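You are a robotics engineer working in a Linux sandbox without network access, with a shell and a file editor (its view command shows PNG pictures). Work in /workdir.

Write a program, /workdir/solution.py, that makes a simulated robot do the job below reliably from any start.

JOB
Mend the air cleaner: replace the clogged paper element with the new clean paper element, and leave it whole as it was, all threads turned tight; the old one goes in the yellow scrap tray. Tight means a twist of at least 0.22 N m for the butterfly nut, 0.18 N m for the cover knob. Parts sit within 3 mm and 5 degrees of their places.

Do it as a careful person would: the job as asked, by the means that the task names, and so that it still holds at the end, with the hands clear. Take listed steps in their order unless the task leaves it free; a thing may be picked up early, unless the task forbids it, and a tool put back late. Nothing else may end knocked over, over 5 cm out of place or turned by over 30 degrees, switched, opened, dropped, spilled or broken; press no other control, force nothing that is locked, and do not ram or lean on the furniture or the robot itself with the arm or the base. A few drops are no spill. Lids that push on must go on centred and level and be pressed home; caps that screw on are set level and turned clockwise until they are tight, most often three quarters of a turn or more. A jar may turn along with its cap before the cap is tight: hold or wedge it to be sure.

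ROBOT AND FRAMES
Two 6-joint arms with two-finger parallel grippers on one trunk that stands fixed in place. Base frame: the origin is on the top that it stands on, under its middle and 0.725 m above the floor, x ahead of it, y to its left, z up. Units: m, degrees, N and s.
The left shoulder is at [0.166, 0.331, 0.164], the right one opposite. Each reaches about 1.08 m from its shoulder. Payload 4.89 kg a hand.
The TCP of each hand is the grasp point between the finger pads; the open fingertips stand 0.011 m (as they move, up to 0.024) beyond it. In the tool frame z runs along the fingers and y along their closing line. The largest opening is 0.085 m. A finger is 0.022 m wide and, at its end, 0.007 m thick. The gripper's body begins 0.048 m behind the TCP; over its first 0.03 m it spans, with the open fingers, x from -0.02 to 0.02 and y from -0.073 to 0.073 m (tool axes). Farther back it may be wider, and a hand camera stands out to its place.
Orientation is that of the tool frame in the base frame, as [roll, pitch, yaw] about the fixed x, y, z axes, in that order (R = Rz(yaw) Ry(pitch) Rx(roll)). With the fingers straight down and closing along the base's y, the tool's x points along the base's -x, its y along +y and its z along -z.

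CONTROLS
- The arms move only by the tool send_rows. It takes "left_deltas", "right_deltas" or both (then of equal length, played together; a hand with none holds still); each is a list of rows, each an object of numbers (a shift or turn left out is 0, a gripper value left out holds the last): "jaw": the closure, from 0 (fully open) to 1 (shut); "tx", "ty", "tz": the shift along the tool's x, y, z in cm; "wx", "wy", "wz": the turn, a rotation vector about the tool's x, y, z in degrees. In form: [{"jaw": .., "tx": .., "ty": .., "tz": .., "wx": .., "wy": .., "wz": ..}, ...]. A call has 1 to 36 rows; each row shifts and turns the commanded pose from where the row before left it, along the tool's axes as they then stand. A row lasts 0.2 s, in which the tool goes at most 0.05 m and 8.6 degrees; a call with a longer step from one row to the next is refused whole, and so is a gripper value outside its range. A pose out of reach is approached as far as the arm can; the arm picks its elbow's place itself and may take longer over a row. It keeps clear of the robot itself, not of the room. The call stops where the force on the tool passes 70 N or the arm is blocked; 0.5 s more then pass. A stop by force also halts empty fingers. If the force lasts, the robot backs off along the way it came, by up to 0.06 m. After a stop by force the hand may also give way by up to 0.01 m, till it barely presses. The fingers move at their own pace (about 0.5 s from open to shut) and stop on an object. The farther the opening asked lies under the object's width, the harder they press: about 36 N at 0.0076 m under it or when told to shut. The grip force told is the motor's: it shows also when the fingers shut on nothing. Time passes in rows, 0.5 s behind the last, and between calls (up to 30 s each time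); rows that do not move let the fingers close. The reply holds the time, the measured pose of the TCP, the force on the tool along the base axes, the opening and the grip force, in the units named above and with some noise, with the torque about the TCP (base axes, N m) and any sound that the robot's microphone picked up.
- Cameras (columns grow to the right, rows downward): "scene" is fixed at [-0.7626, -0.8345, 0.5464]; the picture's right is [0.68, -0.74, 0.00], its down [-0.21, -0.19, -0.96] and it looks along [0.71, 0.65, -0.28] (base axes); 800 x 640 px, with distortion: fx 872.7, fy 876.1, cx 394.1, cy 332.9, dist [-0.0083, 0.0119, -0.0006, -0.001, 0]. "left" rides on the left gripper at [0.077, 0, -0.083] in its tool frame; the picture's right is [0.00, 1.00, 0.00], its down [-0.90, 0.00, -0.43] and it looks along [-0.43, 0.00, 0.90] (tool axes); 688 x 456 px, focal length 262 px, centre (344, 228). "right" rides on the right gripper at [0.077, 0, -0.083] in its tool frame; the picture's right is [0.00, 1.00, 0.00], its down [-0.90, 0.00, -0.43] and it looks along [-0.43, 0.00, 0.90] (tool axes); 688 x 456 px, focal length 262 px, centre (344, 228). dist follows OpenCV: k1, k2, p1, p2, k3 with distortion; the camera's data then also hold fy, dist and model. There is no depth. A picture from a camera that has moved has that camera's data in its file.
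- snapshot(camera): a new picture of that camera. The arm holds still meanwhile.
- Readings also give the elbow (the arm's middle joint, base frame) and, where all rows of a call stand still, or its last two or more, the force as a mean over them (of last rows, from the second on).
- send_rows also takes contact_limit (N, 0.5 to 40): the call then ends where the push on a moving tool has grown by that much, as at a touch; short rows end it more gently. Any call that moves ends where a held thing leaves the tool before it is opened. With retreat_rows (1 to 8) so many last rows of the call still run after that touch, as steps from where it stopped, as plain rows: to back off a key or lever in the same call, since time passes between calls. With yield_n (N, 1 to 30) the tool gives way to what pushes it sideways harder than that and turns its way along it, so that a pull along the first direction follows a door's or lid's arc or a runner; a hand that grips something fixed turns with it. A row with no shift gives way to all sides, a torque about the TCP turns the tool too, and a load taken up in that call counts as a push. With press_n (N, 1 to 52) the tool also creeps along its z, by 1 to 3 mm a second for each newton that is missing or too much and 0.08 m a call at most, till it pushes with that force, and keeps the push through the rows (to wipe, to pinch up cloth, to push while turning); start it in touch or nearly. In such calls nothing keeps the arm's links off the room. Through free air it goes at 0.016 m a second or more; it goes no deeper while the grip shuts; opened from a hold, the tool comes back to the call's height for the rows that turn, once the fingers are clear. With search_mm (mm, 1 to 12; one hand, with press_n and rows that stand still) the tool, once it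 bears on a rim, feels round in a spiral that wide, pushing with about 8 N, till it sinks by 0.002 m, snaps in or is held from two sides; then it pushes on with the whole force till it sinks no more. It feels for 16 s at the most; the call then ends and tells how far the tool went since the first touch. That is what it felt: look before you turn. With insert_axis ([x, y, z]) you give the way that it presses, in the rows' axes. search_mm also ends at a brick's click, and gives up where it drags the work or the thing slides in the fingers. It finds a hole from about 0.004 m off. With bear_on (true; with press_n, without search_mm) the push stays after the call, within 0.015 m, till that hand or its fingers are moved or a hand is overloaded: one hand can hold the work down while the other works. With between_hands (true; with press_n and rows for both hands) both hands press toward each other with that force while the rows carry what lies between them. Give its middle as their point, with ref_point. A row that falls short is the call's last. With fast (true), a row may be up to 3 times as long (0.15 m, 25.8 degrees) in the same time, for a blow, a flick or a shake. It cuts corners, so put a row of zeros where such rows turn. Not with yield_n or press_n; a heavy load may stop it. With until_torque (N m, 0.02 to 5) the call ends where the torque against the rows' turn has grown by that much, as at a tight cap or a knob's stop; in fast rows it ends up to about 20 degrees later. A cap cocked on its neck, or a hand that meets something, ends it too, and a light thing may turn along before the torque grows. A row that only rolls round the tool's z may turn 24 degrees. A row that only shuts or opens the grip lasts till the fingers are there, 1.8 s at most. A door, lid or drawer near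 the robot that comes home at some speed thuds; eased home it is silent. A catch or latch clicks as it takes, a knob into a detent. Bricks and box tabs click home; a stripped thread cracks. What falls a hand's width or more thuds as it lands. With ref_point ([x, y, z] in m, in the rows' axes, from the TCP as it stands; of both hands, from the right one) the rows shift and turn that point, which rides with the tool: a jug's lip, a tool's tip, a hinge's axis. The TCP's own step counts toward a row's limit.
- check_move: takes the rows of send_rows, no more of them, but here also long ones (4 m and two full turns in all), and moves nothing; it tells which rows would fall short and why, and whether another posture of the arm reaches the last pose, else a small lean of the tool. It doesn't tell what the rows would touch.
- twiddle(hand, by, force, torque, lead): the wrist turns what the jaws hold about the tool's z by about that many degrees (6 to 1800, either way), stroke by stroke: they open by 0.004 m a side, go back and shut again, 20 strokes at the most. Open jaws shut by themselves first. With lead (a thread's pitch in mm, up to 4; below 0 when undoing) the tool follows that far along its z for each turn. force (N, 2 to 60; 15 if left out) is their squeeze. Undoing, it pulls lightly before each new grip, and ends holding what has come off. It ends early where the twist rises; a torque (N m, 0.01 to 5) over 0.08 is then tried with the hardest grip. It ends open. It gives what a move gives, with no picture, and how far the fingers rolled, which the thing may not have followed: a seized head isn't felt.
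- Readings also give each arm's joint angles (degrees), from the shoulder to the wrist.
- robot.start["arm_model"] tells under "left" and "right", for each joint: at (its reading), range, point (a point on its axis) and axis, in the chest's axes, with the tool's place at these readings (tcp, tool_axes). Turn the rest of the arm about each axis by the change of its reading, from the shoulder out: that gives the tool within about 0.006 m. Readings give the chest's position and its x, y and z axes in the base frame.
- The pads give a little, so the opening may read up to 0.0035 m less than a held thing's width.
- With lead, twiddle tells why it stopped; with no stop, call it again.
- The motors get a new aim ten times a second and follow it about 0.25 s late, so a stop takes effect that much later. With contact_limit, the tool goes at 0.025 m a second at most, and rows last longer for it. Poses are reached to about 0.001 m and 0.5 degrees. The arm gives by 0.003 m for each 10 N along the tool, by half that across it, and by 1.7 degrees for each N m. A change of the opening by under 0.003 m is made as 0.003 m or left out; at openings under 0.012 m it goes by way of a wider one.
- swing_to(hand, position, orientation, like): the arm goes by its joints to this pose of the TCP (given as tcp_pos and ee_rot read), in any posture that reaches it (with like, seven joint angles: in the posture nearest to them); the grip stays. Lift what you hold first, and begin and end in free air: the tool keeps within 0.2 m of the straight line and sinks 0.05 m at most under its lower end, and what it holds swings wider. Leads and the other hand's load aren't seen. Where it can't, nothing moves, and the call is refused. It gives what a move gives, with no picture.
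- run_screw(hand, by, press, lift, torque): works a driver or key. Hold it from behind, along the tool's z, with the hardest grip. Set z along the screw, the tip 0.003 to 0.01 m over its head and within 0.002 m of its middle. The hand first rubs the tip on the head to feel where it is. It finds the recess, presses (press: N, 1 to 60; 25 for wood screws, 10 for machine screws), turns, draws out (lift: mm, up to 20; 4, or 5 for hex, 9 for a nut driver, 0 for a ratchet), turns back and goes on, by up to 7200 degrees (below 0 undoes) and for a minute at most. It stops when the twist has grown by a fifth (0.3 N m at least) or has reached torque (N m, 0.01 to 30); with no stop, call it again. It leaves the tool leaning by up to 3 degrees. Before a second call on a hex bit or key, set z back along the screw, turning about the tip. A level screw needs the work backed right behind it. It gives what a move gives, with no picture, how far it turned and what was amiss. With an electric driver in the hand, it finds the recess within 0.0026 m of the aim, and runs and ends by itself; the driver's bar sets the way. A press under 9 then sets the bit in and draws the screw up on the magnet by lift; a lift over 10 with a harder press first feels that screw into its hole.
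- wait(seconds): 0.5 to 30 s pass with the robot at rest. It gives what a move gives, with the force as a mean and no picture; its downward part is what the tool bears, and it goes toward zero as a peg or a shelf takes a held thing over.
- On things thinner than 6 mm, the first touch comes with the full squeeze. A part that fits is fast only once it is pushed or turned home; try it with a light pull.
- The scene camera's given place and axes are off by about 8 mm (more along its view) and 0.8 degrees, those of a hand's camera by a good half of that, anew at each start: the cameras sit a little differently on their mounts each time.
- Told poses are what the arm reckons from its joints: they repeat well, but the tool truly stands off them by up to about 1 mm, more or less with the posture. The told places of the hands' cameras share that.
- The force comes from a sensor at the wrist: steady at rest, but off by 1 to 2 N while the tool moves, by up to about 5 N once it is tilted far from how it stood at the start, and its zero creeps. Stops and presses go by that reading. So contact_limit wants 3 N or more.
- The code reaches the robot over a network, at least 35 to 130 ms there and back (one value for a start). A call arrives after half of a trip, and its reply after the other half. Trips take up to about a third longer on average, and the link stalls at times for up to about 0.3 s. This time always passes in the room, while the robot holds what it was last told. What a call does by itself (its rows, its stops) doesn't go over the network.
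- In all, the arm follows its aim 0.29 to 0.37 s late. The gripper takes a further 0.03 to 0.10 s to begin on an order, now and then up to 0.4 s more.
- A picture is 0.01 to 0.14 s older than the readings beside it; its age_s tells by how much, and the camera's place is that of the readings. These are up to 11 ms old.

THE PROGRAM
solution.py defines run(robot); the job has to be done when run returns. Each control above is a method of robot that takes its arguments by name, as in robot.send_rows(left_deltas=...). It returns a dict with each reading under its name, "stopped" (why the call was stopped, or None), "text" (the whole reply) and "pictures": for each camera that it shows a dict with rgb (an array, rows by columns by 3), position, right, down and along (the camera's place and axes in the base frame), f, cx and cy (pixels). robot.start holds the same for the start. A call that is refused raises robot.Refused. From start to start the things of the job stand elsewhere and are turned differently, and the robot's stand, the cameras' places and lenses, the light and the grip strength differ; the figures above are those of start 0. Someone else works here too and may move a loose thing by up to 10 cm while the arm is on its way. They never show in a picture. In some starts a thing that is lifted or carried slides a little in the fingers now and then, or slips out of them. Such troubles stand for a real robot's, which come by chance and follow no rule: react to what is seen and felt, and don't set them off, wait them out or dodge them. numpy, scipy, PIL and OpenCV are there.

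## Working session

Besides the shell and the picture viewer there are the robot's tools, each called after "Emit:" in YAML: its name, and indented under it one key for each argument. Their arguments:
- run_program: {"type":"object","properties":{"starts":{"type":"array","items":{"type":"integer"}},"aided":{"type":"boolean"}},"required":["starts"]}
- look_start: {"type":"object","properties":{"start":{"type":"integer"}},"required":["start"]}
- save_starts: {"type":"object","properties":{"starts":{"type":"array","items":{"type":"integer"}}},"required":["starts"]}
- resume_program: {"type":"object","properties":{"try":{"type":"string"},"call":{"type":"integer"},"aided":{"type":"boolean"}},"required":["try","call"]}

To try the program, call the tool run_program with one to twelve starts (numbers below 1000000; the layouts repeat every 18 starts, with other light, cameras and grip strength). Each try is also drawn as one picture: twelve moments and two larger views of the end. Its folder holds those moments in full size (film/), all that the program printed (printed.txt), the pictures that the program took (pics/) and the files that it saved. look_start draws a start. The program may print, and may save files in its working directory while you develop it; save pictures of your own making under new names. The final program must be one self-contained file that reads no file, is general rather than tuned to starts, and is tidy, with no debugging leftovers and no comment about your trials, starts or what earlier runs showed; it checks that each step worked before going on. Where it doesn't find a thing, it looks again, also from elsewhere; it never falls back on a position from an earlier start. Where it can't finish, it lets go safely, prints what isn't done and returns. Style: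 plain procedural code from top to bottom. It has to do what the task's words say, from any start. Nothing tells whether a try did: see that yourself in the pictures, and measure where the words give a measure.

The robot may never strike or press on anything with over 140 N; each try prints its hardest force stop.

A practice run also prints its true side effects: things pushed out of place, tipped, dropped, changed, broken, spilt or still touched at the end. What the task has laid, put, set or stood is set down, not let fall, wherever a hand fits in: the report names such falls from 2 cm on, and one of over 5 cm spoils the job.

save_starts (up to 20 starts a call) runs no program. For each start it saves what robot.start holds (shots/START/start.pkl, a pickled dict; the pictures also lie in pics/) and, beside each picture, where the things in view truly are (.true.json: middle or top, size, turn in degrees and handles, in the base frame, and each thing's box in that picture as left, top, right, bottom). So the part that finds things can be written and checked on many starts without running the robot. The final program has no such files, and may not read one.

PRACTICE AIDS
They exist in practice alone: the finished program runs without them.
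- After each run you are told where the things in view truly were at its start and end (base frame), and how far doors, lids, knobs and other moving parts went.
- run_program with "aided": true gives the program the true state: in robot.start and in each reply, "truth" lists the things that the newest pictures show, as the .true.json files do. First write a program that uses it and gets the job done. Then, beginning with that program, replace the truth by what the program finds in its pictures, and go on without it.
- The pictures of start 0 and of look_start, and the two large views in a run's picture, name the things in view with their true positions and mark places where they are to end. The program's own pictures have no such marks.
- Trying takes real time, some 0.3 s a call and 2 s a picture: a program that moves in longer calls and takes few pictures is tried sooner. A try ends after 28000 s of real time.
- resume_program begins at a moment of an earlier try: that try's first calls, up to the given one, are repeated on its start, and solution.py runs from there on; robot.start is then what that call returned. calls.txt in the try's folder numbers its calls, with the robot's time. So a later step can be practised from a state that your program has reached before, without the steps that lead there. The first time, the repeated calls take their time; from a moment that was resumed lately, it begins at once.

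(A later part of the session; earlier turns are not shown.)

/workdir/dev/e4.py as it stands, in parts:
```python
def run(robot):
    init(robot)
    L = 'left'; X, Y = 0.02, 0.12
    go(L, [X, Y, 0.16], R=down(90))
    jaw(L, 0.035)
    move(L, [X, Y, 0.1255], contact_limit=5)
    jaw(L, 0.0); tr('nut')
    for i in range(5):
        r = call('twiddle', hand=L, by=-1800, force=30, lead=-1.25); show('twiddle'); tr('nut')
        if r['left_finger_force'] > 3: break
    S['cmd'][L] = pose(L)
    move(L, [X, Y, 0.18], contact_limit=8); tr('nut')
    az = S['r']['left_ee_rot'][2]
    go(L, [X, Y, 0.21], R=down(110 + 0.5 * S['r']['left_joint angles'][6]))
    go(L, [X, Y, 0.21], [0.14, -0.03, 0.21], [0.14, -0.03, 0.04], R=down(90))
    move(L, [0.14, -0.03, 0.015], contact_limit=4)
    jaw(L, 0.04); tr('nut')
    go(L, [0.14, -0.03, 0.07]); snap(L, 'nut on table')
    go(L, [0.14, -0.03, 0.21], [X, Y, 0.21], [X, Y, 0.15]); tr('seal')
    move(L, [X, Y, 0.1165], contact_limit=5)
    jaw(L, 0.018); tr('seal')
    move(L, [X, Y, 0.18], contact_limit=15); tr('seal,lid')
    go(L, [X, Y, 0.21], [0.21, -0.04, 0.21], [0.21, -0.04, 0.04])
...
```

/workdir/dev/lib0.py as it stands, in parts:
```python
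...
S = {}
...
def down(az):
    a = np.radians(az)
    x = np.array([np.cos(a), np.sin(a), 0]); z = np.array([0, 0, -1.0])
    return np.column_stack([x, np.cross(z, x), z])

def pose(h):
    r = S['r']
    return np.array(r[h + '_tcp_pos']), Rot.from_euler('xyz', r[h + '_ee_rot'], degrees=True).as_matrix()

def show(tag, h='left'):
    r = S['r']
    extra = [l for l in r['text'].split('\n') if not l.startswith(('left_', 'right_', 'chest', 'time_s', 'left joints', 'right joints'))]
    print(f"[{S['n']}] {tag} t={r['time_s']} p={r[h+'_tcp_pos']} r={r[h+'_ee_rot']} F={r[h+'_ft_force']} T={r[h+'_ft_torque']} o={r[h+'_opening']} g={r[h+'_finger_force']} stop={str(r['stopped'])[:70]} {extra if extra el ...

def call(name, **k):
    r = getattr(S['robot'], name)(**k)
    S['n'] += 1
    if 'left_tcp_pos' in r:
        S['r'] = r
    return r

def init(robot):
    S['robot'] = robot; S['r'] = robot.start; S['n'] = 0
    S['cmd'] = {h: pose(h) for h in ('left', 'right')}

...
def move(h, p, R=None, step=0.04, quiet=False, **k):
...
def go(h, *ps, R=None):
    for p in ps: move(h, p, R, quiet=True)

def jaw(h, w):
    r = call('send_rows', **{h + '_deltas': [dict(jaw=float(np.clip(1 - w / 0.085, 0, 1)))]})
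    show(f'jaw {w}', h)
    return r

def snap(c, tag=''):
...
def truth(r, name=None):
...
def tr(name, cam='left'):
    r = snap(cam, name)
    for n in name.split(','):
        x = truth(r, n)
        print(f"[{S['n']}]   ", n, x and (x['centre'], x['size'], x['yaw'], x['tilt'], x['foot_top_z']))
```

```bash
cd /workdir; cut -c1-400 runs/005_start0/printed.txt | head -18; sed -n 66,84p runs/005_start0/calls.txt | tr '\n' ';'; cat > dev/crops.py <<'EOF'
import pickle,sys
from PIL import Image
s=pickle.load(open(sys.argv[1]+'/shots.pkl','rb'))
idx=eval(sys.argv[2]); box=eval(sys.argv[3]); k=float(sys.argv[4]); cols=int(sys.argv[5])
idx=list(idx)
w,h=int((box[2]-box[0])*k),int((box[3]-box[1])*k)
M=Image.new('RGB',(cols*w,((len(idx)+cols-1)//cols)*h))
for n,i in enumerate(idx):
    M.paste(Image.fromarray(s[i]['rgb']).crop(box).resize((w,h),Image.BICUBIC),(n%cols*w,n//cols*h))
M.save('/tmp/m.png')
EOF
python3 dev/crops.py runs/005_start0 "range(6)" "(275,200,435,340)" 3 3
```

```text
[2] jaw 0.035 t=281.2 p=[0.0199, 0.1197, 0.1601] r=[-180.0, -0.1, 90.1] F=[0.5, 0.6, 0.7] T=[-0.09, 0.09, 0.02] o=0.0348 g=0.1 stop=None 
[3] move left [0.02   0.12   0.1255] t=283.4 p=[0.0196, 0.1203, 0.1261] r=[-180.0, -0.1, 90.1] F=[0.6, 0.2, 0.0] T=[0.01, 0.07, 0.01] o=0.0343 g=0.0 stop=None 
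[4] jaw 0.0 t=284.6 p=[0.0199, 0.1203, 0.1262] r=[179.9, -0.1, 90.1] F=[2.8, -0.1, 0.2] T=[0.05, 0.14, 0.01] o=0.0168 g=36.0 stop=None 
[5]    nut ([0.02, 0.12, 0.108], [0.038, 0.017, 0.017], -90.0, 0, [0.1, 0.117])
[6] twiddle t=354.5 p=[0.0198, 0.1199, 0.1272] r=[-179.9, 0.4, 38.0] F=[0.9, -0.5, 0.3] T=[0.1, 0.14, -0.01] o=0.0461 g=0.1 stop=None ['fingers rolled: -364.0', 'strokes: 7']
[7]    nut ([0.02, 0.12, 0.109], [0.038, 0.017, 0.017], 14.0, 0, [0.1, 0.117])
[8] twiddle t=424.4 p=[0.0198, 0.1202, 0.1299] r=[-179.7, -0.4, -102.4] F=[1.1, 0.3, 0.2] T=[-0.03, 0.17, 0.0] o=0.0248 g=0.2 stop=None ['fingers rolled: -940.0', 'strokes: 6']
[9]    nut ([0.02, 0.12, 0.109], [0.038, 0.017, 0.017], -79.0, 0, [0.101, 0.118])
[10] twiddle t=470.2 p=[0.0199, 0.12, 0.1344] r=[179.9, 0.5, 77.4] F=[1.4, 0.1, -0.2] T=[-0.04, 0.18, -0.01] o=0.0056 g=35.3 stop=the grip shut on nothing ['fingers rolled: -360.0', 'strokes: 3', 'stopped: the grip shut on nothing']
[11]    nut ([0.02, 0.12, 0.109], [0.038, 0.017, 0.017], 76.0, 0, [0.1, 0.117])
[12] move left [0.02 0.12 0.18] t=471.5 p=[0.0198, 0.1201, 0.135] r=[179.9, 0.5, 77.3] F=[0.7, 1.2, -1.0] T=[-0.08, 0.14, -0.02] o=0.0048 g=34.3 stop=stopped in row 1 (left hand): the force on the tool changed by as much ["stopped in row 1 (left hand): the force on the tool changed by as much as was asked; the commanded pose now lies on the row's line, as far along as the tool got"]
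[13]    nut ([0.02, 0.12, 0.109], [0.038, 0.017, 0.017], 76.0, 0, [0.1, 0.117])
[14] move left [0.02 0.12 0.21] t=472.8 p=[0.0203, 0.121, 0.1397] r=[180.0, 0.3, 82.4] F=[1.6, 1.2, -3.6] T=[0.03, 0.27, 0.02] o=0.0048 g=36.0 stop=stopped in row 3 (left hand): the force on the tool passed its limit a ['stops so far: 1, the hardest at 75 N', 'stopped in row 3 (left hand): the force on the tool passed its limit at 75 N (the readings are from after the stop); the commanded pose is 
[15] move left [0.02 0.12 0.21] t=473.9 p=[0.0203, 0.1214, 0.1404] r=[180.0, 0.3, 81.5] F=[1.3, 1.3, -3.0] T=[0.06, 0.34, 0.03] o=0.0048 g=35.4 stop=stopped in row 2 (left hand): the force on the tool passed its limit a ['stops so far: 2, the hardest at 75 N', 'stopped in row 2 (left hand): the force on the tool passed its limit at 70 N (the readings are from after the stop); the commanded pose is
[16] move left [ 0.14 -0.03  0.21] t=475.0 p=[0.0201, 0.1205, 0.1407] r=[-179.4, -1.4, 81.1] F=[-1.3, 1.7, -0.3] T=[0.05, -0.06, 0.03] o=0.0048 g=35.6 stop=stopped in row 3 (left hand): the force on the tool passed its limit a ['stops so far: 3, the hardest at 83 N', 'stopped in row 3 (left hand): the force on the tool passed its limit at 83 N (the readings are from after the stop); the commanded 
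[17] move left [ 0.14 -0.03  0.04] t=476.0 p=[0.02, 0.1202, 0.1406] r=[-179.4, -2.0, 80.8] F=[-1.4, 2.3, -1.3] T=[-0.13, 0.01, -0.07] o=0.0048 g=35.7 stop=stopped in row 2 (left hand): the force on the tool passed its limit a ['stops so far: 4, the hardest at 83 N', 'stopped in row 2 (left hand): the force on the tool passed its limit at 81 N (the readings are from after the stop); the commanded p
[18] move left [ 0.14  -0.03   0.015] t=477.0 p=[0.02, 0.1202, 0.1406] r=[-179.5, -2.0, 80.8] F=[-0.6, 0.3, -0.6] T=[0.23, -0.01, -0.01] o=0.0048 g=36.0 stop=stopped in row 1 (left hand): the force on the tool changed by as much ['stops so far: 4, the hardest at 83 N', "stopped in row 1 (left hand): the force on the tool changed by as much as was asked; the commanded pose now lies on the row's lin
[19] jaw 0.04 t=478.2 p=[0.02, 0.1202, 0.1406] r=[-179.5, -2.0, 80.8] F=[0.9, 0.1, -0.6] T=[0.0, 0.13, 0.0] o=0.0405 g=0.3 stop=None ['stops so far: 4, the hardest at 83 N']
66 277.3 s snapshot;67 278.5 s send_rows;68 279.9 s send_rows;69 281.2 s send_rows;70 283.4 s send_rows;71 284.6 s send_rows;72 284.7 s snapshot;73 354.5 s twiddle;74 354.7 s snapshot;75 424.4 s twiddle;76 424.5 s snapshot;77 470.2 s twiddle;78 470.4 s snapshot;79 471.5 s send_rows;80 471.6 s snapshot;81 472.8 s send_rows;82 473.9 s send_rows;83 475.0 s send_rows;84 476.0 s send_rows;
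```

View /tmp/m.png

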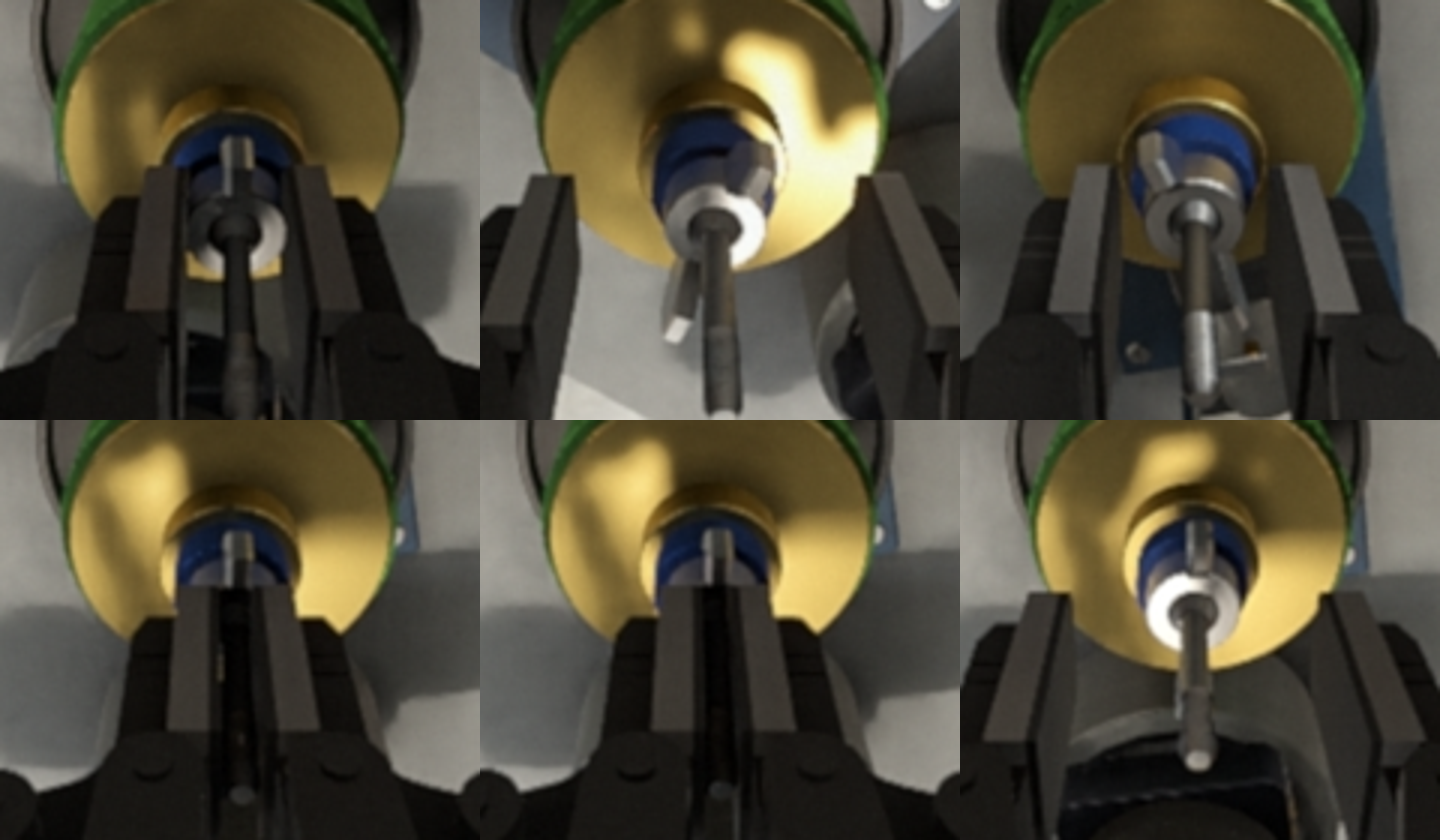

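```bash
cd /workdir/dev && python3 - <<'EOF'
s=open('lib0.py').read()
s=s.replace("    for p in ps: move(h, p, R, quiet=True)\n","    for p in ps:\n        if move(h, p, R, quiet=True)['stopped']: raise SystemError('stopped')\n")
s=s.replace("'left joints', 'right joints')","'left joints', 'right joints', 'stopped in row', 'stops so far')")
s+='''
def J(w): return dict(jaw=float(np.clip(1 - w / 0.085, 0, 1)))

def play(h, rows, **k):
    p, R = S['cmd'][h]
    for r in rows:
        p = p + R @ np.array([r.get(a, 0) for a in ('tx', 'ty', 'tz')]) / 100
        R = R @ Rot.from_rotvec([r.get(a, 0) for a in ('wx', 'wy', 'wz')], degrees=True).as_matrix()
    r = call('send_rows', **{h + '_deltas': rows}, **k)
    S['cmd'][h] = pose(h) if r['stopped'] or 'press_n' in k else (p, R)
    return r

def roll(deg, dz=0.0, per=22.5):
    n = int(np.ceil(abs(deg) / per))
    return [dict(wz=deg / n)] * n + ([dict(tz=dz * 100)] if dz else [])
'''
open('lib0.py','w').write(s)
s=open('e4.py').read()
a=s.index("    for i in range(5):"); b=s.index("    go(L, [X, Y, 0.21], [0.14")
s=s[:a]+'''    play(L, roll(-90)); show('first'); tr('nut')
    for i in range(20):
        play(L, [J(0.05)] + roll(180, -0.000625) + [J(0)] + roll(-180) + [{}, {}]); show('stroke')
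        f0 = S['r']['left_ft_force'][2]
        play(L, [dict(tz=-0.3), {}, {}, {}]); show('pull'); tr('nut')
        if S['r']['left_ft_force'][2] > -2: break
        play(L, [dict(tz=0.3)])
    move(L, [X, Y, 0.18], contact_limit=8); tr('nut')
'''+s[b:]
open('e4.py','w').write(s)
EOF
cat lib0.py e4.py > ../solution.py
```

```text
(no output)
```

Emit:
resume_program:
  try: "runs/003_start0"
  call: 67
  aided: true

```text
start 0: the program ran to its end; ended at 464 s after 111 calls; force stops 0; side effects: none; picture: runs/006_start0/film.png
truly, at the start (base frame, m): clean paper element middle [0.191, 0.065, 0.026], turned 109.0 degrees; cleaner cover middle [0.02, 0.12, 0.081], turned -90.0 degrees; cover knob middle [0.02, 0.12, 0.146], turned -90.0 degrees; air scrap top [0.181, -0.168, 0.004], turned 24.0 degrees
truly, at the end (base frame, m): clean paper element middle [0.191, 0.065, 0.026], turned 109.0 degrees; foam sleeve middle [0.02, 0.12, 0.053], turned -90.0 degrees; rubber seal middle [0.21, -0.04, 0.005], turned -89.0 degrees; cleaner cover middle [0.35, -0.2, 0.055], turned -90.0 degrees; butterfly nut middle [0.14, -0.029, 0.009], turned -112.0 degrees; cover knob middle [0.33, -0.08, 0.01], turned -91.0 degrees; clogged paper element middle [0.02, 0.12, 0.052], turned -90.0 degrees; air scrap top [0.181, -0.168, 0.004], turned 24.0 degrees; yellow scrap tray middle [0.181, -0.168, 0.015], turned 24.0 degrees; air cleaner leaflet middle [0.377, 0.222, 0.133], turned -90.0 degrees
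0.013], -89.0, 0, [0.078, 0.091])
[77] move left [ 0.21  -0.04   0.015] t=420.1 p=[0.21, -0.0391, 0.0257] r=[-180.0, 0.1, 90.1] F=[1.0, 0.3, 0.8] T=[-0.06, 0.13, 0.01] o=0.0219 g=13.9 stop=stopped in row 1 (left hand): the force on the tool changed by as much 
[78] jaw 0.045 t=421.2 p=[0.21, -0.0391, 0.0257] r=[-180.0, 0.1, 90.1] F=[1.1, 0.6, 0.3] T=[-0.08, 0.17, 0.01] o=0.0452 g=0.2 stop=None 
[79]    seal ([0.21, -0.04, 0.005], [0.022, 0.022, 0.009], -89.0, 0, [0.0, 0.009])
[85]    lid ([0.02, 0.12, 0.085], [0.066, 0.066, 0.013], -89.0, 0, [0.078, 0.091])
[86] move left [0.02  0.12  0.107] t=430.2 p=[0.0195, 0.1205, 0.1079] r=[-180.0, 0.1, 90.1] F=[1.4, 0.4, 0.5] T=[-0.06, 0.21, 0.01] o=0.0452 g=0.2 stop=None 
[87] jaw 0.0 t=431.6 p=[0.0196, 0.1205, 0.108] r=[-180.0, 0.1, 90.1] F=[1.3, -0.2, 0.1] T=[0.05, 0.2, 0.01] o=0.0281 g=35.8 stop=None 
[88]    lid ([0.02, 0.12, 0.085], [0.066, 0.066, 0.013], -89.0, 0, [0.078, 0.091])
[89] move left [0.02 0.12 0.18] t=435.4 p=[0.0199, 0.1205, 0.1806] r=[-180.0, 0.2, 90.1] F=[1.1, -0.2, -0.3] T=[0.02, 0.17, 0.01] o=0.0281 g=35.6 stop=None 
[90]    lid ([0.02, 0.12, 0.157], [0.066, 0.066, 0.013], -89.0, 0, [0.151, 0.164])
[90]    foam ([0.02, 0.12, 0.053], [0.071, 0.071, 0.046], -90.0, 0, [0.03, 0.076])
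[90]    clogged ([0.02, 0.12, 0.052], [0.07, 0.07, 0.052], -90.0, 0, [0.026, 0.078])
[99] move left [ 0.27  -0.28   0.015] t=449.6 p=[0.2711, -0.2791, 0.0297] r=[-180.0, 0.2, 90.1] F=[0.6, -0.1, 1.1] T=[0.04, 0.1, 0.0] o=0.0281 g=35.7 stop=stopped in row 1 (left hand): the force on the tool changed by as much 
[100] jaw 0.045 t=450.7 p=[0.2711, -0.279, 0.0296] r=[-180.0, 0.2, 90.1] F=[0.9, -0.5, -0.1] T=[0.1, 0.15, 0.01] o=0.0449 g=0.1 stop=None 
[101]    lid ([0.271, -0.28, 0.007], [0.066, 0.066, 0.013], -89.0, 0, [0.0, 0.013])
[104] jaw 0.085 t=453.4 p=[0.2709, -0.2788, 0.0702] r=[-180.0, 0.2, 90.1] F=[0.3, 0.2, -1.1] T=[-0.01, 0.05, -0.02] o=0.0848 g=0.2 stop=None 
[109]    foam ([0.02, 0.12, 0.053], [0.071, 0.071, 0.046], -90.0, 0, [0.03, 0.076])
[109]    clogged ([0.02, 0.12, 0.052], [0.07, 0.07, 0.052], -90.0, 0, [0.026, 0.078])
[110] move left [0.02 0.12 0.07] t=463.7 p=[0.0196, 0.121, 0.0986] r=[-180.0, 0.3, 90.1] F=[0.9, 0.2, 1.9] T=[0.06, 0.13, 0.03] o=0.0848 g=0.2 stop=stopped in row 2 (left hand): the force on the tool changed by as much 
[111]    foam ([0.02, 0.12, 0.053], [0.071, 0.071, 0.046], -90.0, 0, [0.03, 0.076])
[111]    clogged ([0.02, 0.12, 0.052], [0.07, 0.07, 0.052], -90.0, 0, [0.026, 0.078])
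```

```bash
cd /workdir; cut -c1-170 runs/006_start0/printed.txt | sed -n '5,9p;34,58p'; python3 -c "
import pickle
s=pickle.load(open('runs/006_start0/shots.pkl','rb')); print([(i,p['tag']) for i,p in enumerate(s)][14:])"; python3 dev/crops.py runs/006_start0 "[i for i,p in enumerate(s) if 'table' in p['tag']]+[-11,-9,-7,-5,-2,-1]" "(255,160,455,360)" 2.5 3
```

```text
[6] first t=286.2 p=[0.0196, 0.1201, 0.1262] r=[179.9, 0.0, -180.0] F=[0.4, -0.9, 0.8] T=[0.06, 0.08, -0.03] o=0.016 g=36.0 stop=None 
[7]    nut ([0.02, 0.12, 0.109], [0.038, 0.017, 0.017], -26.0, 0, [0.1, 0.117])
[8] stroke t=292.4 p=[0.0203, 0.1202, 0.1269] r=[179.9, 0.3, -179.6] F=[3.0, -1.7, -0.3] T=[-0.08, 0.12, -0.02] o=0.016 g=36.2 stop=None 
[9] pull t=293.9 p=[0.0203, 0.1202, 0.1269] r=[180.0, 0.2, -179.7] F=[1.7, -2.0, -8.4] T=[-0.19, 0.13, 0.02] o=0.0156 g=35.4 stop=None 
[10]    nut ([0.02, 0.12, 0.109], [0.038, 0.017, 0.017], 156.0, 0, [0.1, 0.117])
[44] stroke t=369.4 p=[0.02, 0.12, 0.1329] r=[-180.0, 0.1, -179.7] F=[-0.2, 1.4, 3.8] T=[0.02, 0.06, -0.05] o=0.0156 g=34.9 stop=None 
[45] pull t=371.0 p=[0.02, 0.12, 0.1329] r=[180.0, 0.1, -179.9] F=[0.3, -0.9, -5.8] T=[0.03, 0.03, 0.03] o=0.0156 g=35.5 stop=None 
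[46]    nut ([0.02, 0.12, 0.112], [0.038, 0.017, 0.017], -23.0, 0, [0.104, 0.121])
[48] stroke t=378.1 p=[0.0202, 0.12, 0.1329] r=[180.0, 0.0, -179.9] F=[1.1, 1.0, 0.7] T=[-0.06, 0.16, -0.01] o=0.0156 g=35.4 stop=None 
[49] pull t=379.7 p=[0.0202, 0.12, 0.133] r=[180.0, 0.0, -179.9] F=[1.9, -0.5, -9.6] T=[-0.1, 0.24, 0.0] o=0.0156 g=35.3 stop=None 
[50]    nut ([0.02, 0.12, 0.113], [0.038, 0.017, 0.017], 157.0, 0, [0.104, 0.121])
[52] stroke t=386.7 p=[0.0197, 0.1201, 0.134] r=[179.9, 0.1, -179.7] F=[0.4, 0.9, 3.0] T=[0.0, 0.12, 0.01] o=0.0156 g=35.9 stop=None 
[53] pull t=388.3 p=[0.0198, 0.1202, 0.1361] r=[179.9, 0.1, -179.9] F=[1.1, 0.3, 0.0] T=[-0.02, 0.17, 0.01] o=0.0156 g=36.1 stop=None 
[54]    nut ([0.02, 0.12, 0.115], [0.038, 0.017, 0.017], -22.0, 0, [0.106, 0.123])
[55] move left [0.02 0.12 0.18] t=390.9 p=[0.0194, 0.1206, 0.1805] r=[179.9, 0.1, -179.9] F=[1.1, 0.8, 0.0] T=[-0.11, 0.17, 0.0] o=0.0156 g=35.8 stop=None 
[56]    nut ([0.02, 0.121, 0.16], [0.038, 0.017, 0.017], -22.0, 0, [0.151, 0.168])
[60] move left [ 0.14  -0.03   0.015] t=399.4 p=[0.1399, -0.0291, 0.0293] r=[-180.0, 0.1, 90.1] F=[0.6, -0.7, 0.6] T=[0.08, 0.09, 0.0] o=0.0156 g=35.6 stop=stopped in row
[61] jaw 0.04 t=400.6 p=[0.1399, -0.0291, 0.0292] r=[-180.0, 0.1, 90.1] F=[0.5, -0.4, -0.2] T=[0.09, 0.09, 0.0] o=0.0399 g=0.0 stop=None 
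[62]    nut ([0.14, -0.029, 0.009], [0.038, 0.017, 0.017], -112.0, 0, [0.0, 0.017])
[68]    seal ([0.02, 0.12, 0.095], [0.022, 0.022, 0.009], -89.0, 0, [0.091, 0.1])
[69] move left [0.02   0.12   0.1165] t=408.8 p=[0.0195, 0.1202, 0.1164] r=[-180.0, 0.1, 90.1] F=[0.7, 0.1, 0.4] T=[0.01, 0.12, -0.01] o=0.0396 g=0.0 stop=None 
[70] jaw 0.018 t=409.9 p=[0.0196, 0.1203, 0.1167] r=[-180.0, 0.1, 90.1] F=[0.3, 0.0, 0.5] T=[0.0, 0.03, -0.02] o=0.0219 g=14.0 stop=None 
[71]    seal ([0.02, 0.12, 0.096], [0.022, 0.022, 0.009], -89.0, 0, [0.091, 0.1])
[72] move left [0.02 0.12 0.18] t=413.4 p=[0.0198, 0.1205, 0.1799] r=[-180.0, 0.1, 90.1] F=[1.1, -0.1, -0.1] T=[0.0, 0.17, -0.02] o=0.0219 g=13.7 stop=None 
[73]    seal ([0.02, 0.12, 0.158], [0.022, 0.022, 0.009], -89.0, 1, [0.153, 0.163])
[73]    lid ([0.02, 0.12, 0.085], [0.066, 0.066, 0.013], -89.0, 0, [0.078, 0.091])
[77] move left [ 0.21  -0.04   0.015] t=420.1 p=[0.21, -0.0391, 0.0257] r=[-180.0, 0.1, 90.1] F=[1.0, 0.3, 0.8] T=[-0.06, 0.13, 0.01] o=0.0219 g=13.9 stop=stopped in row 
[78] jaw 0.045 t=421.2 p=[0.21, -0.0391, 0.0257] r=[-180.0, 0.1, 90.1] F=[1.1, 0.6, 0.3] T=[-0.08, 0.17, 0.01] o=0.0452 g=0.2 stop=None 
[79]    seal ([0.21, -0.04, 0.005], [0.022, 0.022, 0.009], -89.0, 0, [0.0, 0.009])
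[85]    lid ([0.02, 0.12, 0.085], [0.066, 0.066, 0.013], -89.0, 0, [0.078, 0.091])
[(14, 'nut'), (15, 'nut'), (16, 'nut on table'), (17, 'seal'), (18, 'seal'), (19, 'seal,lid'), (20, 'seal'), (21, 'seal on table'), (22, 'lid'), (23, 'lid'), (24, 'lid,foam,clogged'), (25, 'lid'), (26, 'lid on table'), (27, 'foam,clogged'), (28, 'foam,clogged')]
```

View /tmp/m.png

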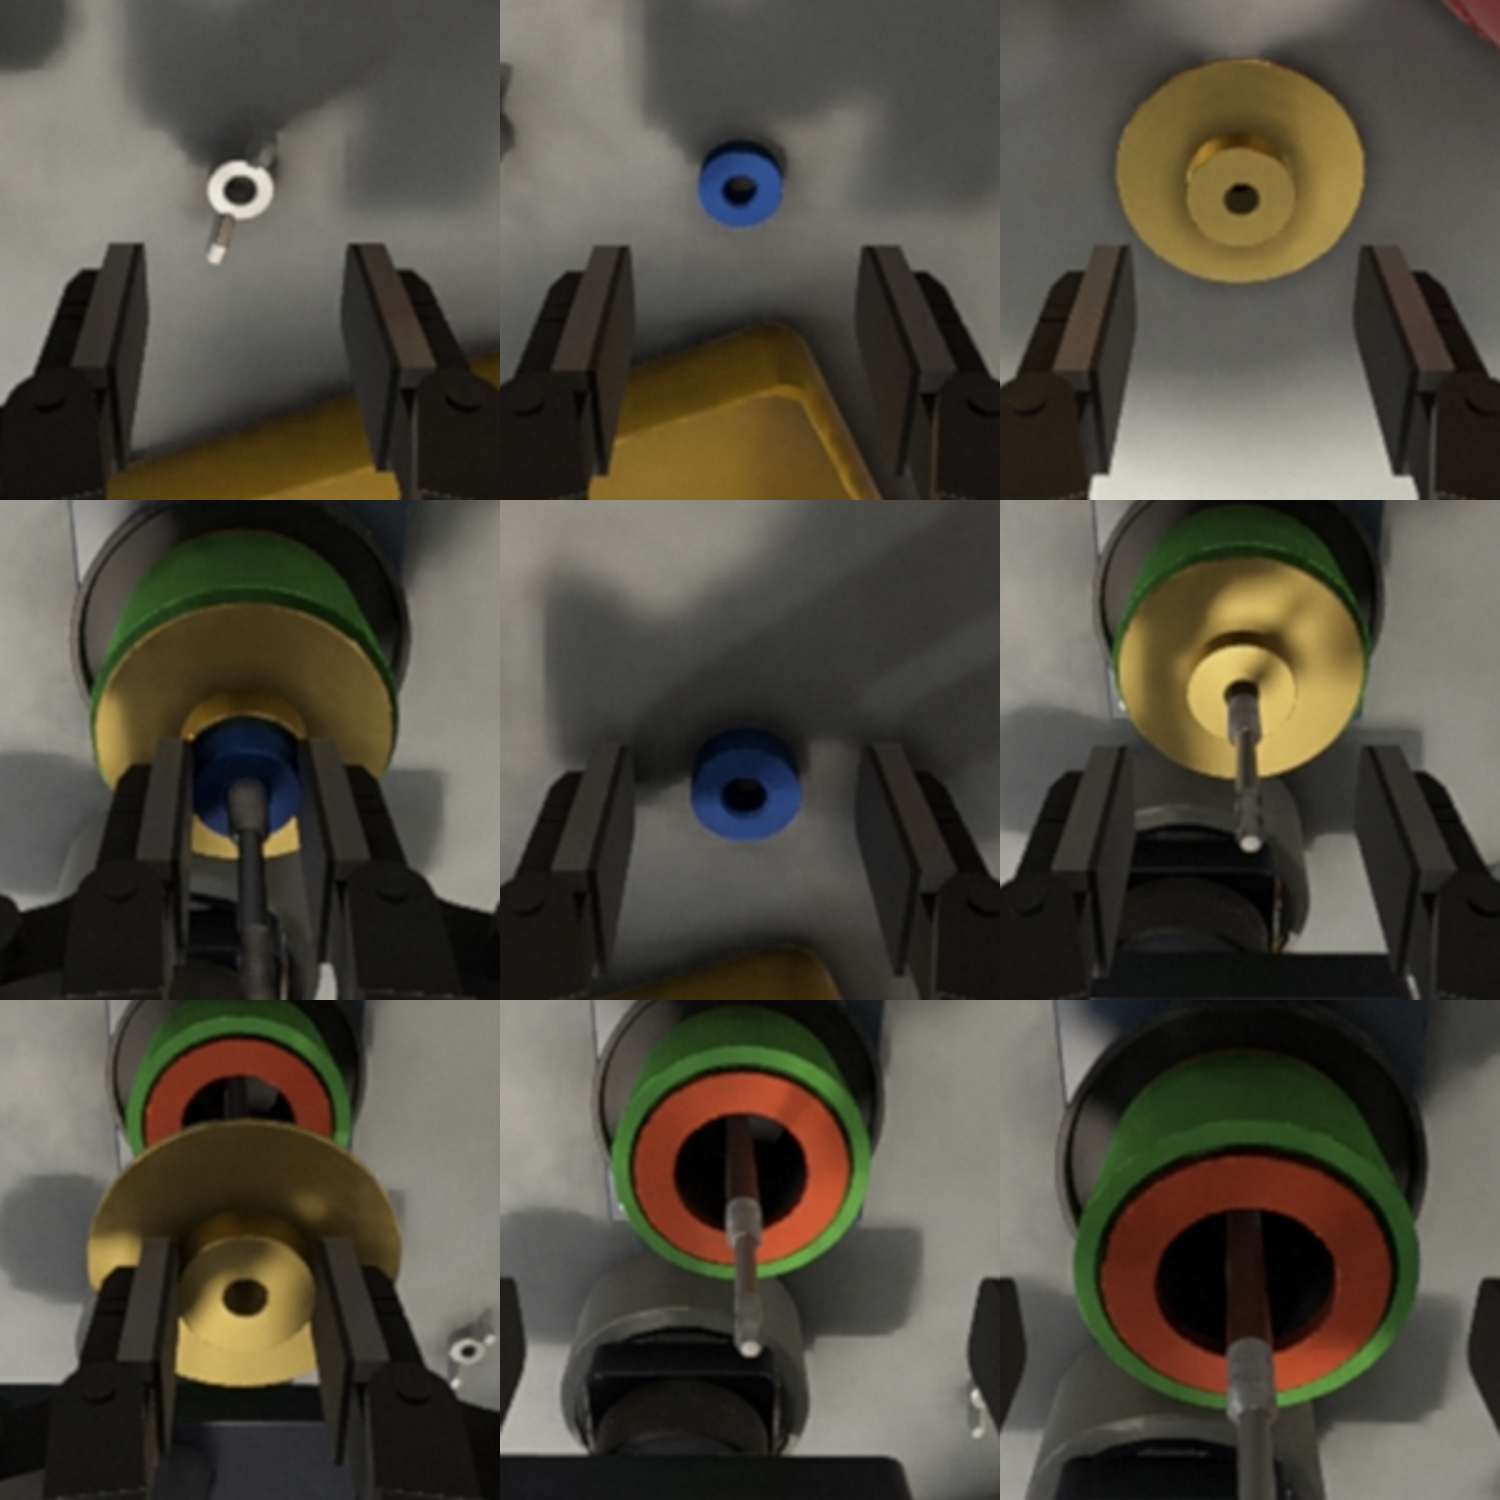

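```bash
cd /workdir/dev && cat >> lib0.py <<'EOF'

def tilt(az, th):
    return down(az) @ Rot.from_euler('y', th, degrees=True).as_matrix()
EOF
cat > e5.py <<'EOF'

def run(robot):
    init(robot)
    L = 'left'; X, Y = 0.02, 0.12
    go(L, [X, Y, 0.17], R=down(90))
    R = tilt(115, 35); off = -R[:, 2] * 0.004
    go(L, [X, Y, 0.17] + off, R=R); print(S['r']['left_joint angles']); snap(L, 'above')
    move(L, [X, Y, 0.066] + off, contact_limit=5); tr('foam,clogged')
    jaw(L, 0.072); jaw(L, 0.068); tr('foam,clogged')
    move(L, [X, Y, 0.20] + off, contact_limit=10); tr('foam,clogged')
    go(L, [0.13, 0.155, 0.20] + off, [0.13, 0.155, 0.05] + off)
    move(L, [0.13, 0.155, 0.025] + off, contact_limit=4); tr('foam')
    jaw(L, 0.085)
    go(L, [0.13, 0.155, 0.12] + off); tr('foam')
    go(L, [0.13, 0.155, 0.2] + off, [X, Y, 0.2] + off)
    move(L, [X, Y, 0.070] + off, contact_limit=5)
    jaw(L, 0.053); tr('clogged')
    move(L, [X, Y, 0.21] + off, contact_limit=20); tr('clogged')
    go(L, [0.12, 0.05, 0.21] + off, [0.19, -0.16, 0.21] + off, [0.19, -0.16, 0.06] + off)
    move(L, [0.19, -0.16, 0.04] + off, contact_limit=4)
    jaw(L, 0.085); tr('clogged')
    go(L, [0.19, -0.16, 0.15] + off, [0.191, 0.065, 0.15] + off); tr('clean p')
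    move(L, [0.191, 0.065, 0.044] + off, contact_limit=5)
    jaw(L, 0.053); tr('clean p')
    go(L, [0.191, 0.065, 0.21] + off, [X, Y, 0.21] + off); tr('clean p')
    move(L, [X, Y, 0.06] + off, contact_limit=5); tr('clean p')
    jaw(L, 0.085); tr('clean p')
    go(L, [X, Y, 0.2] + off, [0.13, 0.155, 0.2] + off)
    c = np.array(truth(snap(L), 'foam')['centre'])
    move(L, [c[0], c[1], 0.036] + off, contact_limit=5)
    jaw(L, 0.068); tr('foam')
    go(L, [c[0], c[1], 0.2] + off, [X, Y, 0.2] + off); tr('foam')
    move(L, [X, Y, 0.06] + off, contact_limit=5); tr('foam,clean p')
EOF
cat lib0.py e5.py > ../solution.py
```

```text
(no output)
```

Emit:
resume_program:
  try: "runs/006_start0"
  call: 177
  aided: true

```text
start 0: the program ran to its end; ended at 555 s after 54 calls; force stops 0; side effects: air foam is still touched; picture: runs/007_start0/film.png
truly, at the start (base frame, m): clean paper element middle [0.191, 0.065, 0.026], turned 109.0 degrees; cleaner cover middle [0.02, 0.12, 0.081], turned -90.0 degrees; cover knob middle [0.02, 0.12, 0.146], turned -90.0 degrees; air scrap top [0.181, -0.168, 0.004], turned 24.0 degrees
truly, at the end (base frame, m): clean paper element middle [0.02, 0.12, 0.052], turned 109.0 degrees; foam sleeve middle [0.02, 0.119, 0.088], turned -91.0 degrees; rubber seal middle [0.21, -0.04, 0.005], turned -89.0 degrees; cleaner cover middle [0.35, -0.2, 0.055], turned -90.0 degrees; butterfly nut middle [0.14, -0.029, 0.009], turned -112.0 degrees; cover knob middle [0.33, -0.08, 0.01], turned -91.0 degrees; clogged paper element middle [0.19, -0.158, 0.03], turned -90.0 degrees; air scrap top [0.181, -0.168, 0.004], turned 24.0 degrees; yellow scrap tray middle [0.181, -0.168, 0.015], turned 24.0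 degrees; air cleaner leaflet middle [0.377, 0.222, 0.133], turned -90.0 degrees
[0.07, 0.07, 0.052], -90.0, 0, [0.166, 0.218])
[28] move left [ 0.191  -0.1621  0.0433] t=511.7 p=[0.1913, -0.1611, 0.0513] r=[179.9, -35.2, 115.0] F=[-0.6, 0.9, -1.1] T=[-0.03, -0.06, -0.06] o=0.0568 g=13.4 stop=stopped in row 1 (left hand): the force on the tool changed by as much 
[29] jaw 0.085 t=512.8 p=[0.1914, -0.1611, 0.0513] r=[179.9, -35.2, 115.0] F=[-0.7, 0.8, -1.1] T=[0.01, -0.07, -0.06] o=0.0852 g=0.0 stop=None 
[30]    clogged ([0.19, -0.158, 0.03], [0.07, 0.07, 0.052], -90.0, 0, [0.004, 0.056])
[33]    clean p ([0.191, 0.065, 0.026], [0.07, 0.07, 0.052], 109.0, 0, [0.0, 0.052])
[34] move left [0.192  0.0629 0.0473] t=521.4 p=[0.1921, 0.0635, 0.0488] r=[179.9, -35.2, 115.0] F=[-0.3, 0.3, -0.9] T=[0.05, 0.0, -0.03] o=0.0852 g=0.0 stop=None 
[35] jaw 0.053 t=523.2 p=[0.1922, 0.0634, 0.0489] r=[179.9, -35.2, 115.0] F=[0.2, -0.2, -1.3] T=[0.14, 0.06, -0.02] o=0.0568 g=13.3 stop=None 
[36]    clean p ([0.191, 0.065, 0.026], [0.07, 0.07, 0.052], 109.0, 0, [0.0, 0.052])
[39]    clean p ([0.02, 0.121, 0.192], [0.07, 0.07, 0.052], 109.0, 0, [0.166, 0.218])
[40] move left [0.021  0.1179 0.0633] t=533.7 p=[0.0209, 0.1182, 0.0739] r=[179.9, -35.2, 115.0] F=[-0.8, 0.4, -1.7] T=[0.04, -0.05, -0.05] o=0.0568 g=13.1 stop=stopped in row 4 (left hand): the force on the tool changed by as much 
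[41]    clean p ([0.02, 0.12, 0.055], [0.07, 0.07, 0.052], 109.0, 0, [0.029, 0.081])
[42] jaw 0.085 t=535.0 p=[0.021, 0.1181, 0.0741] r=[179.9, -35.2, 115.0] F=[-0.5, 0.2, -1.2] T=[0.09, -0.03, -0.04] o=0.0848 g=0.0 stop=None 
[43]    clean p ([0.02, 0.12, 0.052], [0.07, 0.07, 0.052], 108.0, 0, [0.026, 0.078])
[47] move left [0.131  0.1529 0.0393] t=545.5 p=[0.1318, 0.154, 0.0404] r=[179.9, -35.2, 115.0] F=[-0.6, 0.2, -1.2] T=[0.08, -0.03, -0.05] o=0.0848 g=0.0 stop=None 
[48] jaw 0.068 t=546.7 p=[0.1318, 0.1539, 0.0407] r=[179.9, -35.2, 115.0] F=[-1.0, -0.1, -0.3] T=[0.11, -0.09, -0.1] o=0.0683 g=1.3 stop=None 
[49]    foam ([0.131, 0.156, 0.023], [0.071, 0.071, 0.046], -91.0, 0, [0.0, 0.046])
[52]    foam ([0.02, 0.12, 0.186], [0.071, 0.071, 0.046], -91.0, 0, [0.163, 0.209])
[53] move left [0.021  0.1179 0.0633] t=554.7 p=[0.0214, 0.1177, 0.1034] r=[179.9, -35.2, 115.0] F=[-1.1, 0.1, -0.4] T=[0.12, -0.11, -0.1] o=0.0689 g=2.2 stop=stopped in row 3 (left hand): the held thing left the tool; the comman 
[54]    foam ([0.02, 0.119, 0.088], [0.071, 0.071, 0.046], -91.0, 1, [0.064, 0.112])
[54]    clean p ([0.02, 0.12, 0.052], [0.07, 0.07, 0.052], 109.0, 0, [0.026, 0.078])
```

```bash
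cd /workdir; cut -c1-200 runs/007_start0/printed.txt | sed -n '1,20p'; python3 dev/crops.py runs/007_start0 "[0,2,3,5,6,7,9,11,-1]" "(215,120,495,370)" 1.8 3
```

```text
[69.3, -4.4, 0.0, 118.3, 78.9, 87.7, 3.6]
[4] move left [0.021  0.1179 0.0693] t=471.9 p=[0.0211, 0.118, 0.0693] r=[179.8, -35.0, 115.1] F=[0.3, 0.4, -1.6] T=[0.09, 0.08, 0.02] o=0.0848 g=0.0 stop=None 
[5]    foam ([0.02, 0.12, 0.053], [0.071, 0.071, 0.046], -90.0, 0, [0.03, 0.076])
[5]    clogged ([0.02, 0.12, 0.052], [0.07, 0.07, 0.052], -90.0, 0, [0.026, 0.078])
[6] jaw 0.072 t=473.2 p=[0.0211, 0.118, 0.0692] r=[179.8, -35.0, 115.1] F=[0.4, 0.4, -1.8] T=[0.11, 0.09, 0.03] o=0.0721 g=0.0 stop=None 
[7] jaw 0.068 t=474.8 p=[0.0211, 0.118, 0.0692] r=[179.8, -35.0, 115.1] F=[0.7, 0.3, -1.4] T=[0.11, 0.11, 0.02] o=0.0707 g=8.8 stop=None 
[8]    foam ([0.02, 0.12, 0.053], [0.071, 0.071, 0.046], -90.0, 0, [0.03, 0.076])
[8]    clogged ([0.02, 0.12, 0.052], [0.07, 0.07, 0.052], -90.0, 0, [0.026, 0.078])
[9] move left [0.021  0.1179 0.2033] t=481.1 p=[0.0211, 0.1177, 0.2026] r=[-180.0, -35.4, 115.0] F=[-0.8, 0.9, -1.5] T=[0.03, -0.04, -0.07] o=0.0707 g=8.9 stop=None 
[10]    foam ([0.02, 0.12, 0.187], [0.071, 0.071, 0.046], -90.0, 0, [0.163, 0.21])
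[10]    clogged ([0.02, 0.12, 0.052], [0.07, 0.07, 0.052], -90.0, 0, [0.026, 0.078])
[13] move left [0.131  0.1529 0.0283] t=485.8 p=[0.1309, 0.1528, 0.0384] r=[179.8, -35.2, 115.1] F=[-1.4, 1.1, -1.4] T=[-0.02, -0.15, -0.09] o=0.0707 g=8.9 stop=stopped in row 1 (left hand): the force
[14]    foam ([0.13, 0.155, 0.025], [0.071, 0.071, 0.046], -90.0, 0, [0.002, 0.048])
[15] jaw 0.085 t=487.1 p=[0.1309, 0.1528, 0.0385] r=[179.9, -35.2, 115.1] F=[-1.7, 1.1, -1.5] T=[0.0, -0.17, -0.11] o=0.0852 g=0.0 stop=None 
[17]    foam ([0.13, 0.155, 0.023], [0.071, 0.071, 0.046], -90.0, 0, [0.0, 0.046])
[20] move left [0.021  0.1179 0.0733] t=497.2 p=[0.0206, 0.1177, 0.0734] r=[179.9, -35.2, 115.1] F=[-1.1, 1.2, -0.9] T=[-0.05, -0.1, -0.05] o=0.0852 g=0.0 stop=None 
[21] jaw 0.053 t=498.4 p=[0.0207, 0.1175, 0.0737] r=[179.9, -35.2, 115.0] F=[-0.6, 1.2, -0.5] T=[-0.08, -0.06, -0.01] o=0.0568 g=13.6 stop=None 
[22]    clogged ([0.02, 0.12, 0.052], [0.07, 0.07, 0.052], -90.0, 0, [0.026, 0.078])
[23] move left [0.021  0.1179 0.2133] t=504.9 p=[0.021, 0.1178, 0.2139] r=[179.9, -35.2, 115.0] F=[-0.9, 0.7, -2.3] T=[0.08, -0.05, -0.08] o=0.0568 g=13.0 stop=None 
[24]    clogged ([0.02, 0.12, 0.192], [0.07, 0.07, 0.052], -90.0, 0, [0.166, 0.218])
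```

View /tmp/m.png

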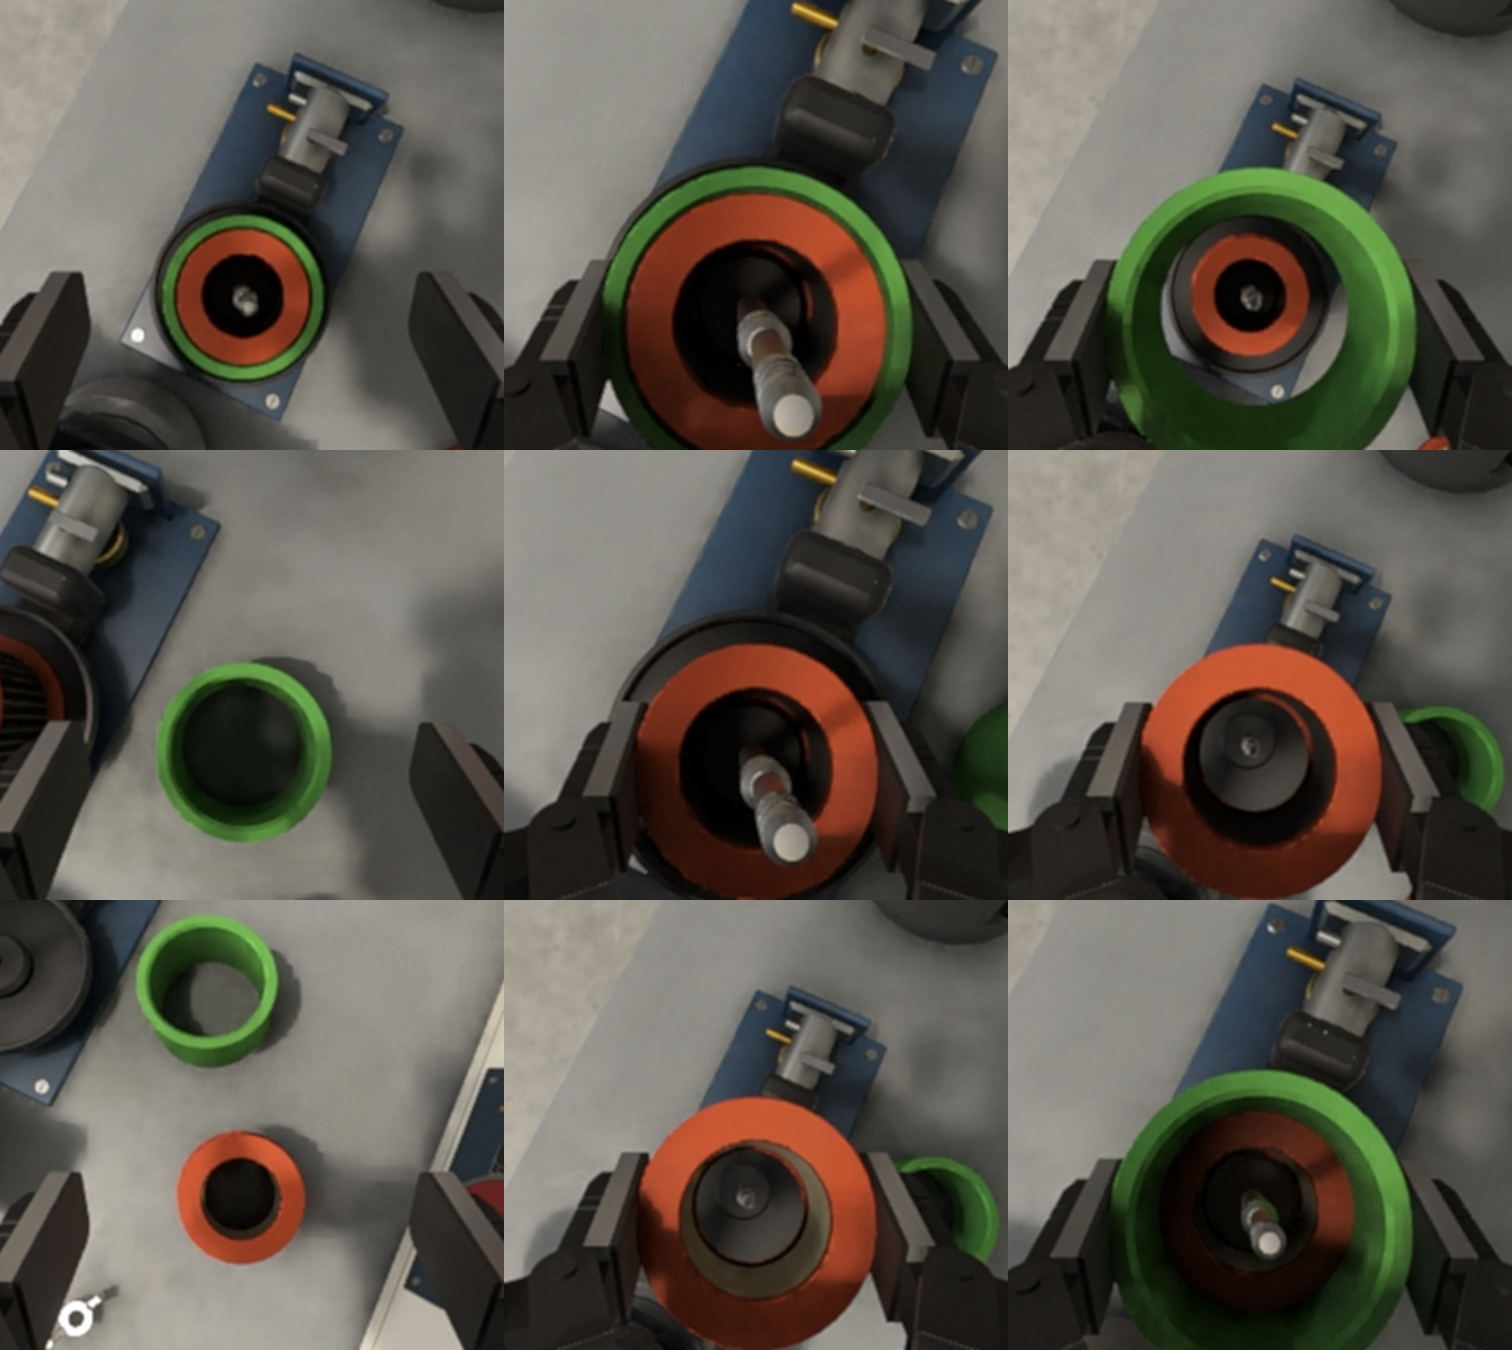

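```bash
cd /workdir/dev && cat > e6.py <<'EOF'

def where(name):
    return np.array(truth(snap('left', 'find ' + name), name)['centre'])

def run(robot):
    init(robot)
    L = 'left'; X, Y = 0.02, 0.12
    R = tilt(115, 35); off = -R[:, 2] * 0.004
    S['cmd'][L] = (np.array([0.131, 0.1529, 0.0393]), R)
    jaw(L, 0.0695); tr('foam')
    go(L, [0.13, 0.155, 0.2] + off, [X, Y, 0.2] + off); tr('foam')
    for i in range(3):
        r = move(L, [X, Y, 0.066] + off, contact_limit=5); tr('foam')
        if not r['stopped']: break
    jaw(L, 0.085); tr('foam,clean p')
    go(L, [X, Y, 0.2] + off)
    go(L, [0.15, 0, 0.21], [0.27, -0.28, 0.21], R=down(90)); jaw(L, 0.045)
    go(L, [0.271, -0.28, 0.06]); move(L, [0.271, -0.28, 0.029], contact_limit=5); jaw(L, 0)
    go(L, [0.27, -0.28, 0.19], [0.15, 0, 0.19], [X, Y, 0.19]); tr('lid')
    # tolerance of the lid
    for dx in (0.006, 0.003, 0.002, 0.001):
        go(L, [X + dx, Y, 0.19])
        r = move(L, [X + dx, Y, 0.10], contact_limit=6); tr('lid')
        if r['left_tcp_pos'][2] < 0.112: break
        move(L, [X + dx, Y, 0.19], quiet=True)
    jaw(L, 0.045); tr('lid')
    go(L, [X, Y, 0.19], [0.21, -0.04, 0.19], [0.21, -0.04, 0.05]); move(L, [0.21, -0.04, 0.0255], contact_limit=5); jaw(L, 0.018)
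    go(L, [0.21, -0.04, 0.19], [X, Y, 0.19]); tr('seal')
    for dx in (0.006, 0.003, 0.002, 0.001):
        go(L, [X + dx, Y, 0.18])
        r = move(L, [X + dx, Y, 0.11], contact_limit=5); tr('seal')
        if r['left_tcp_pos'][2] < 0.121: break
        move(L, [X + dx, Y, 0.18], quiet=True)
    jaw(L, 0.045); tr('seal')
    go(L, [X, Y, 0.19], [0.14, -0.03, 0.19], [0.14, -0.03, 0.05]); move(L, [0.14, -0.03, 0.026], contact_limit=5); jaw(L, 0)
    go(L, [0.14, -0.03, 0.19], [X, Y, 0.19]); go(L, [X, Y, 0.18], R=down(200)); tr('nut')
    move(L, [X, Y, 0.12], contact_limit=5); tr('nut')
    for i in range(16):
        r = play(L, roll(180), until_torque=0.15, press_n=5) if i < 2 else play(L, roll(180), until_torque=0.15)
        show('stroke'); tr('nut')
        if r['stopped']: break
        play(L, [J(0.05)] + roll(-180, 0.0004) + [J(0)]); show('back')
EOF
cat lib0.py e6.py > ../solution.py
```

```text
(no output)
```

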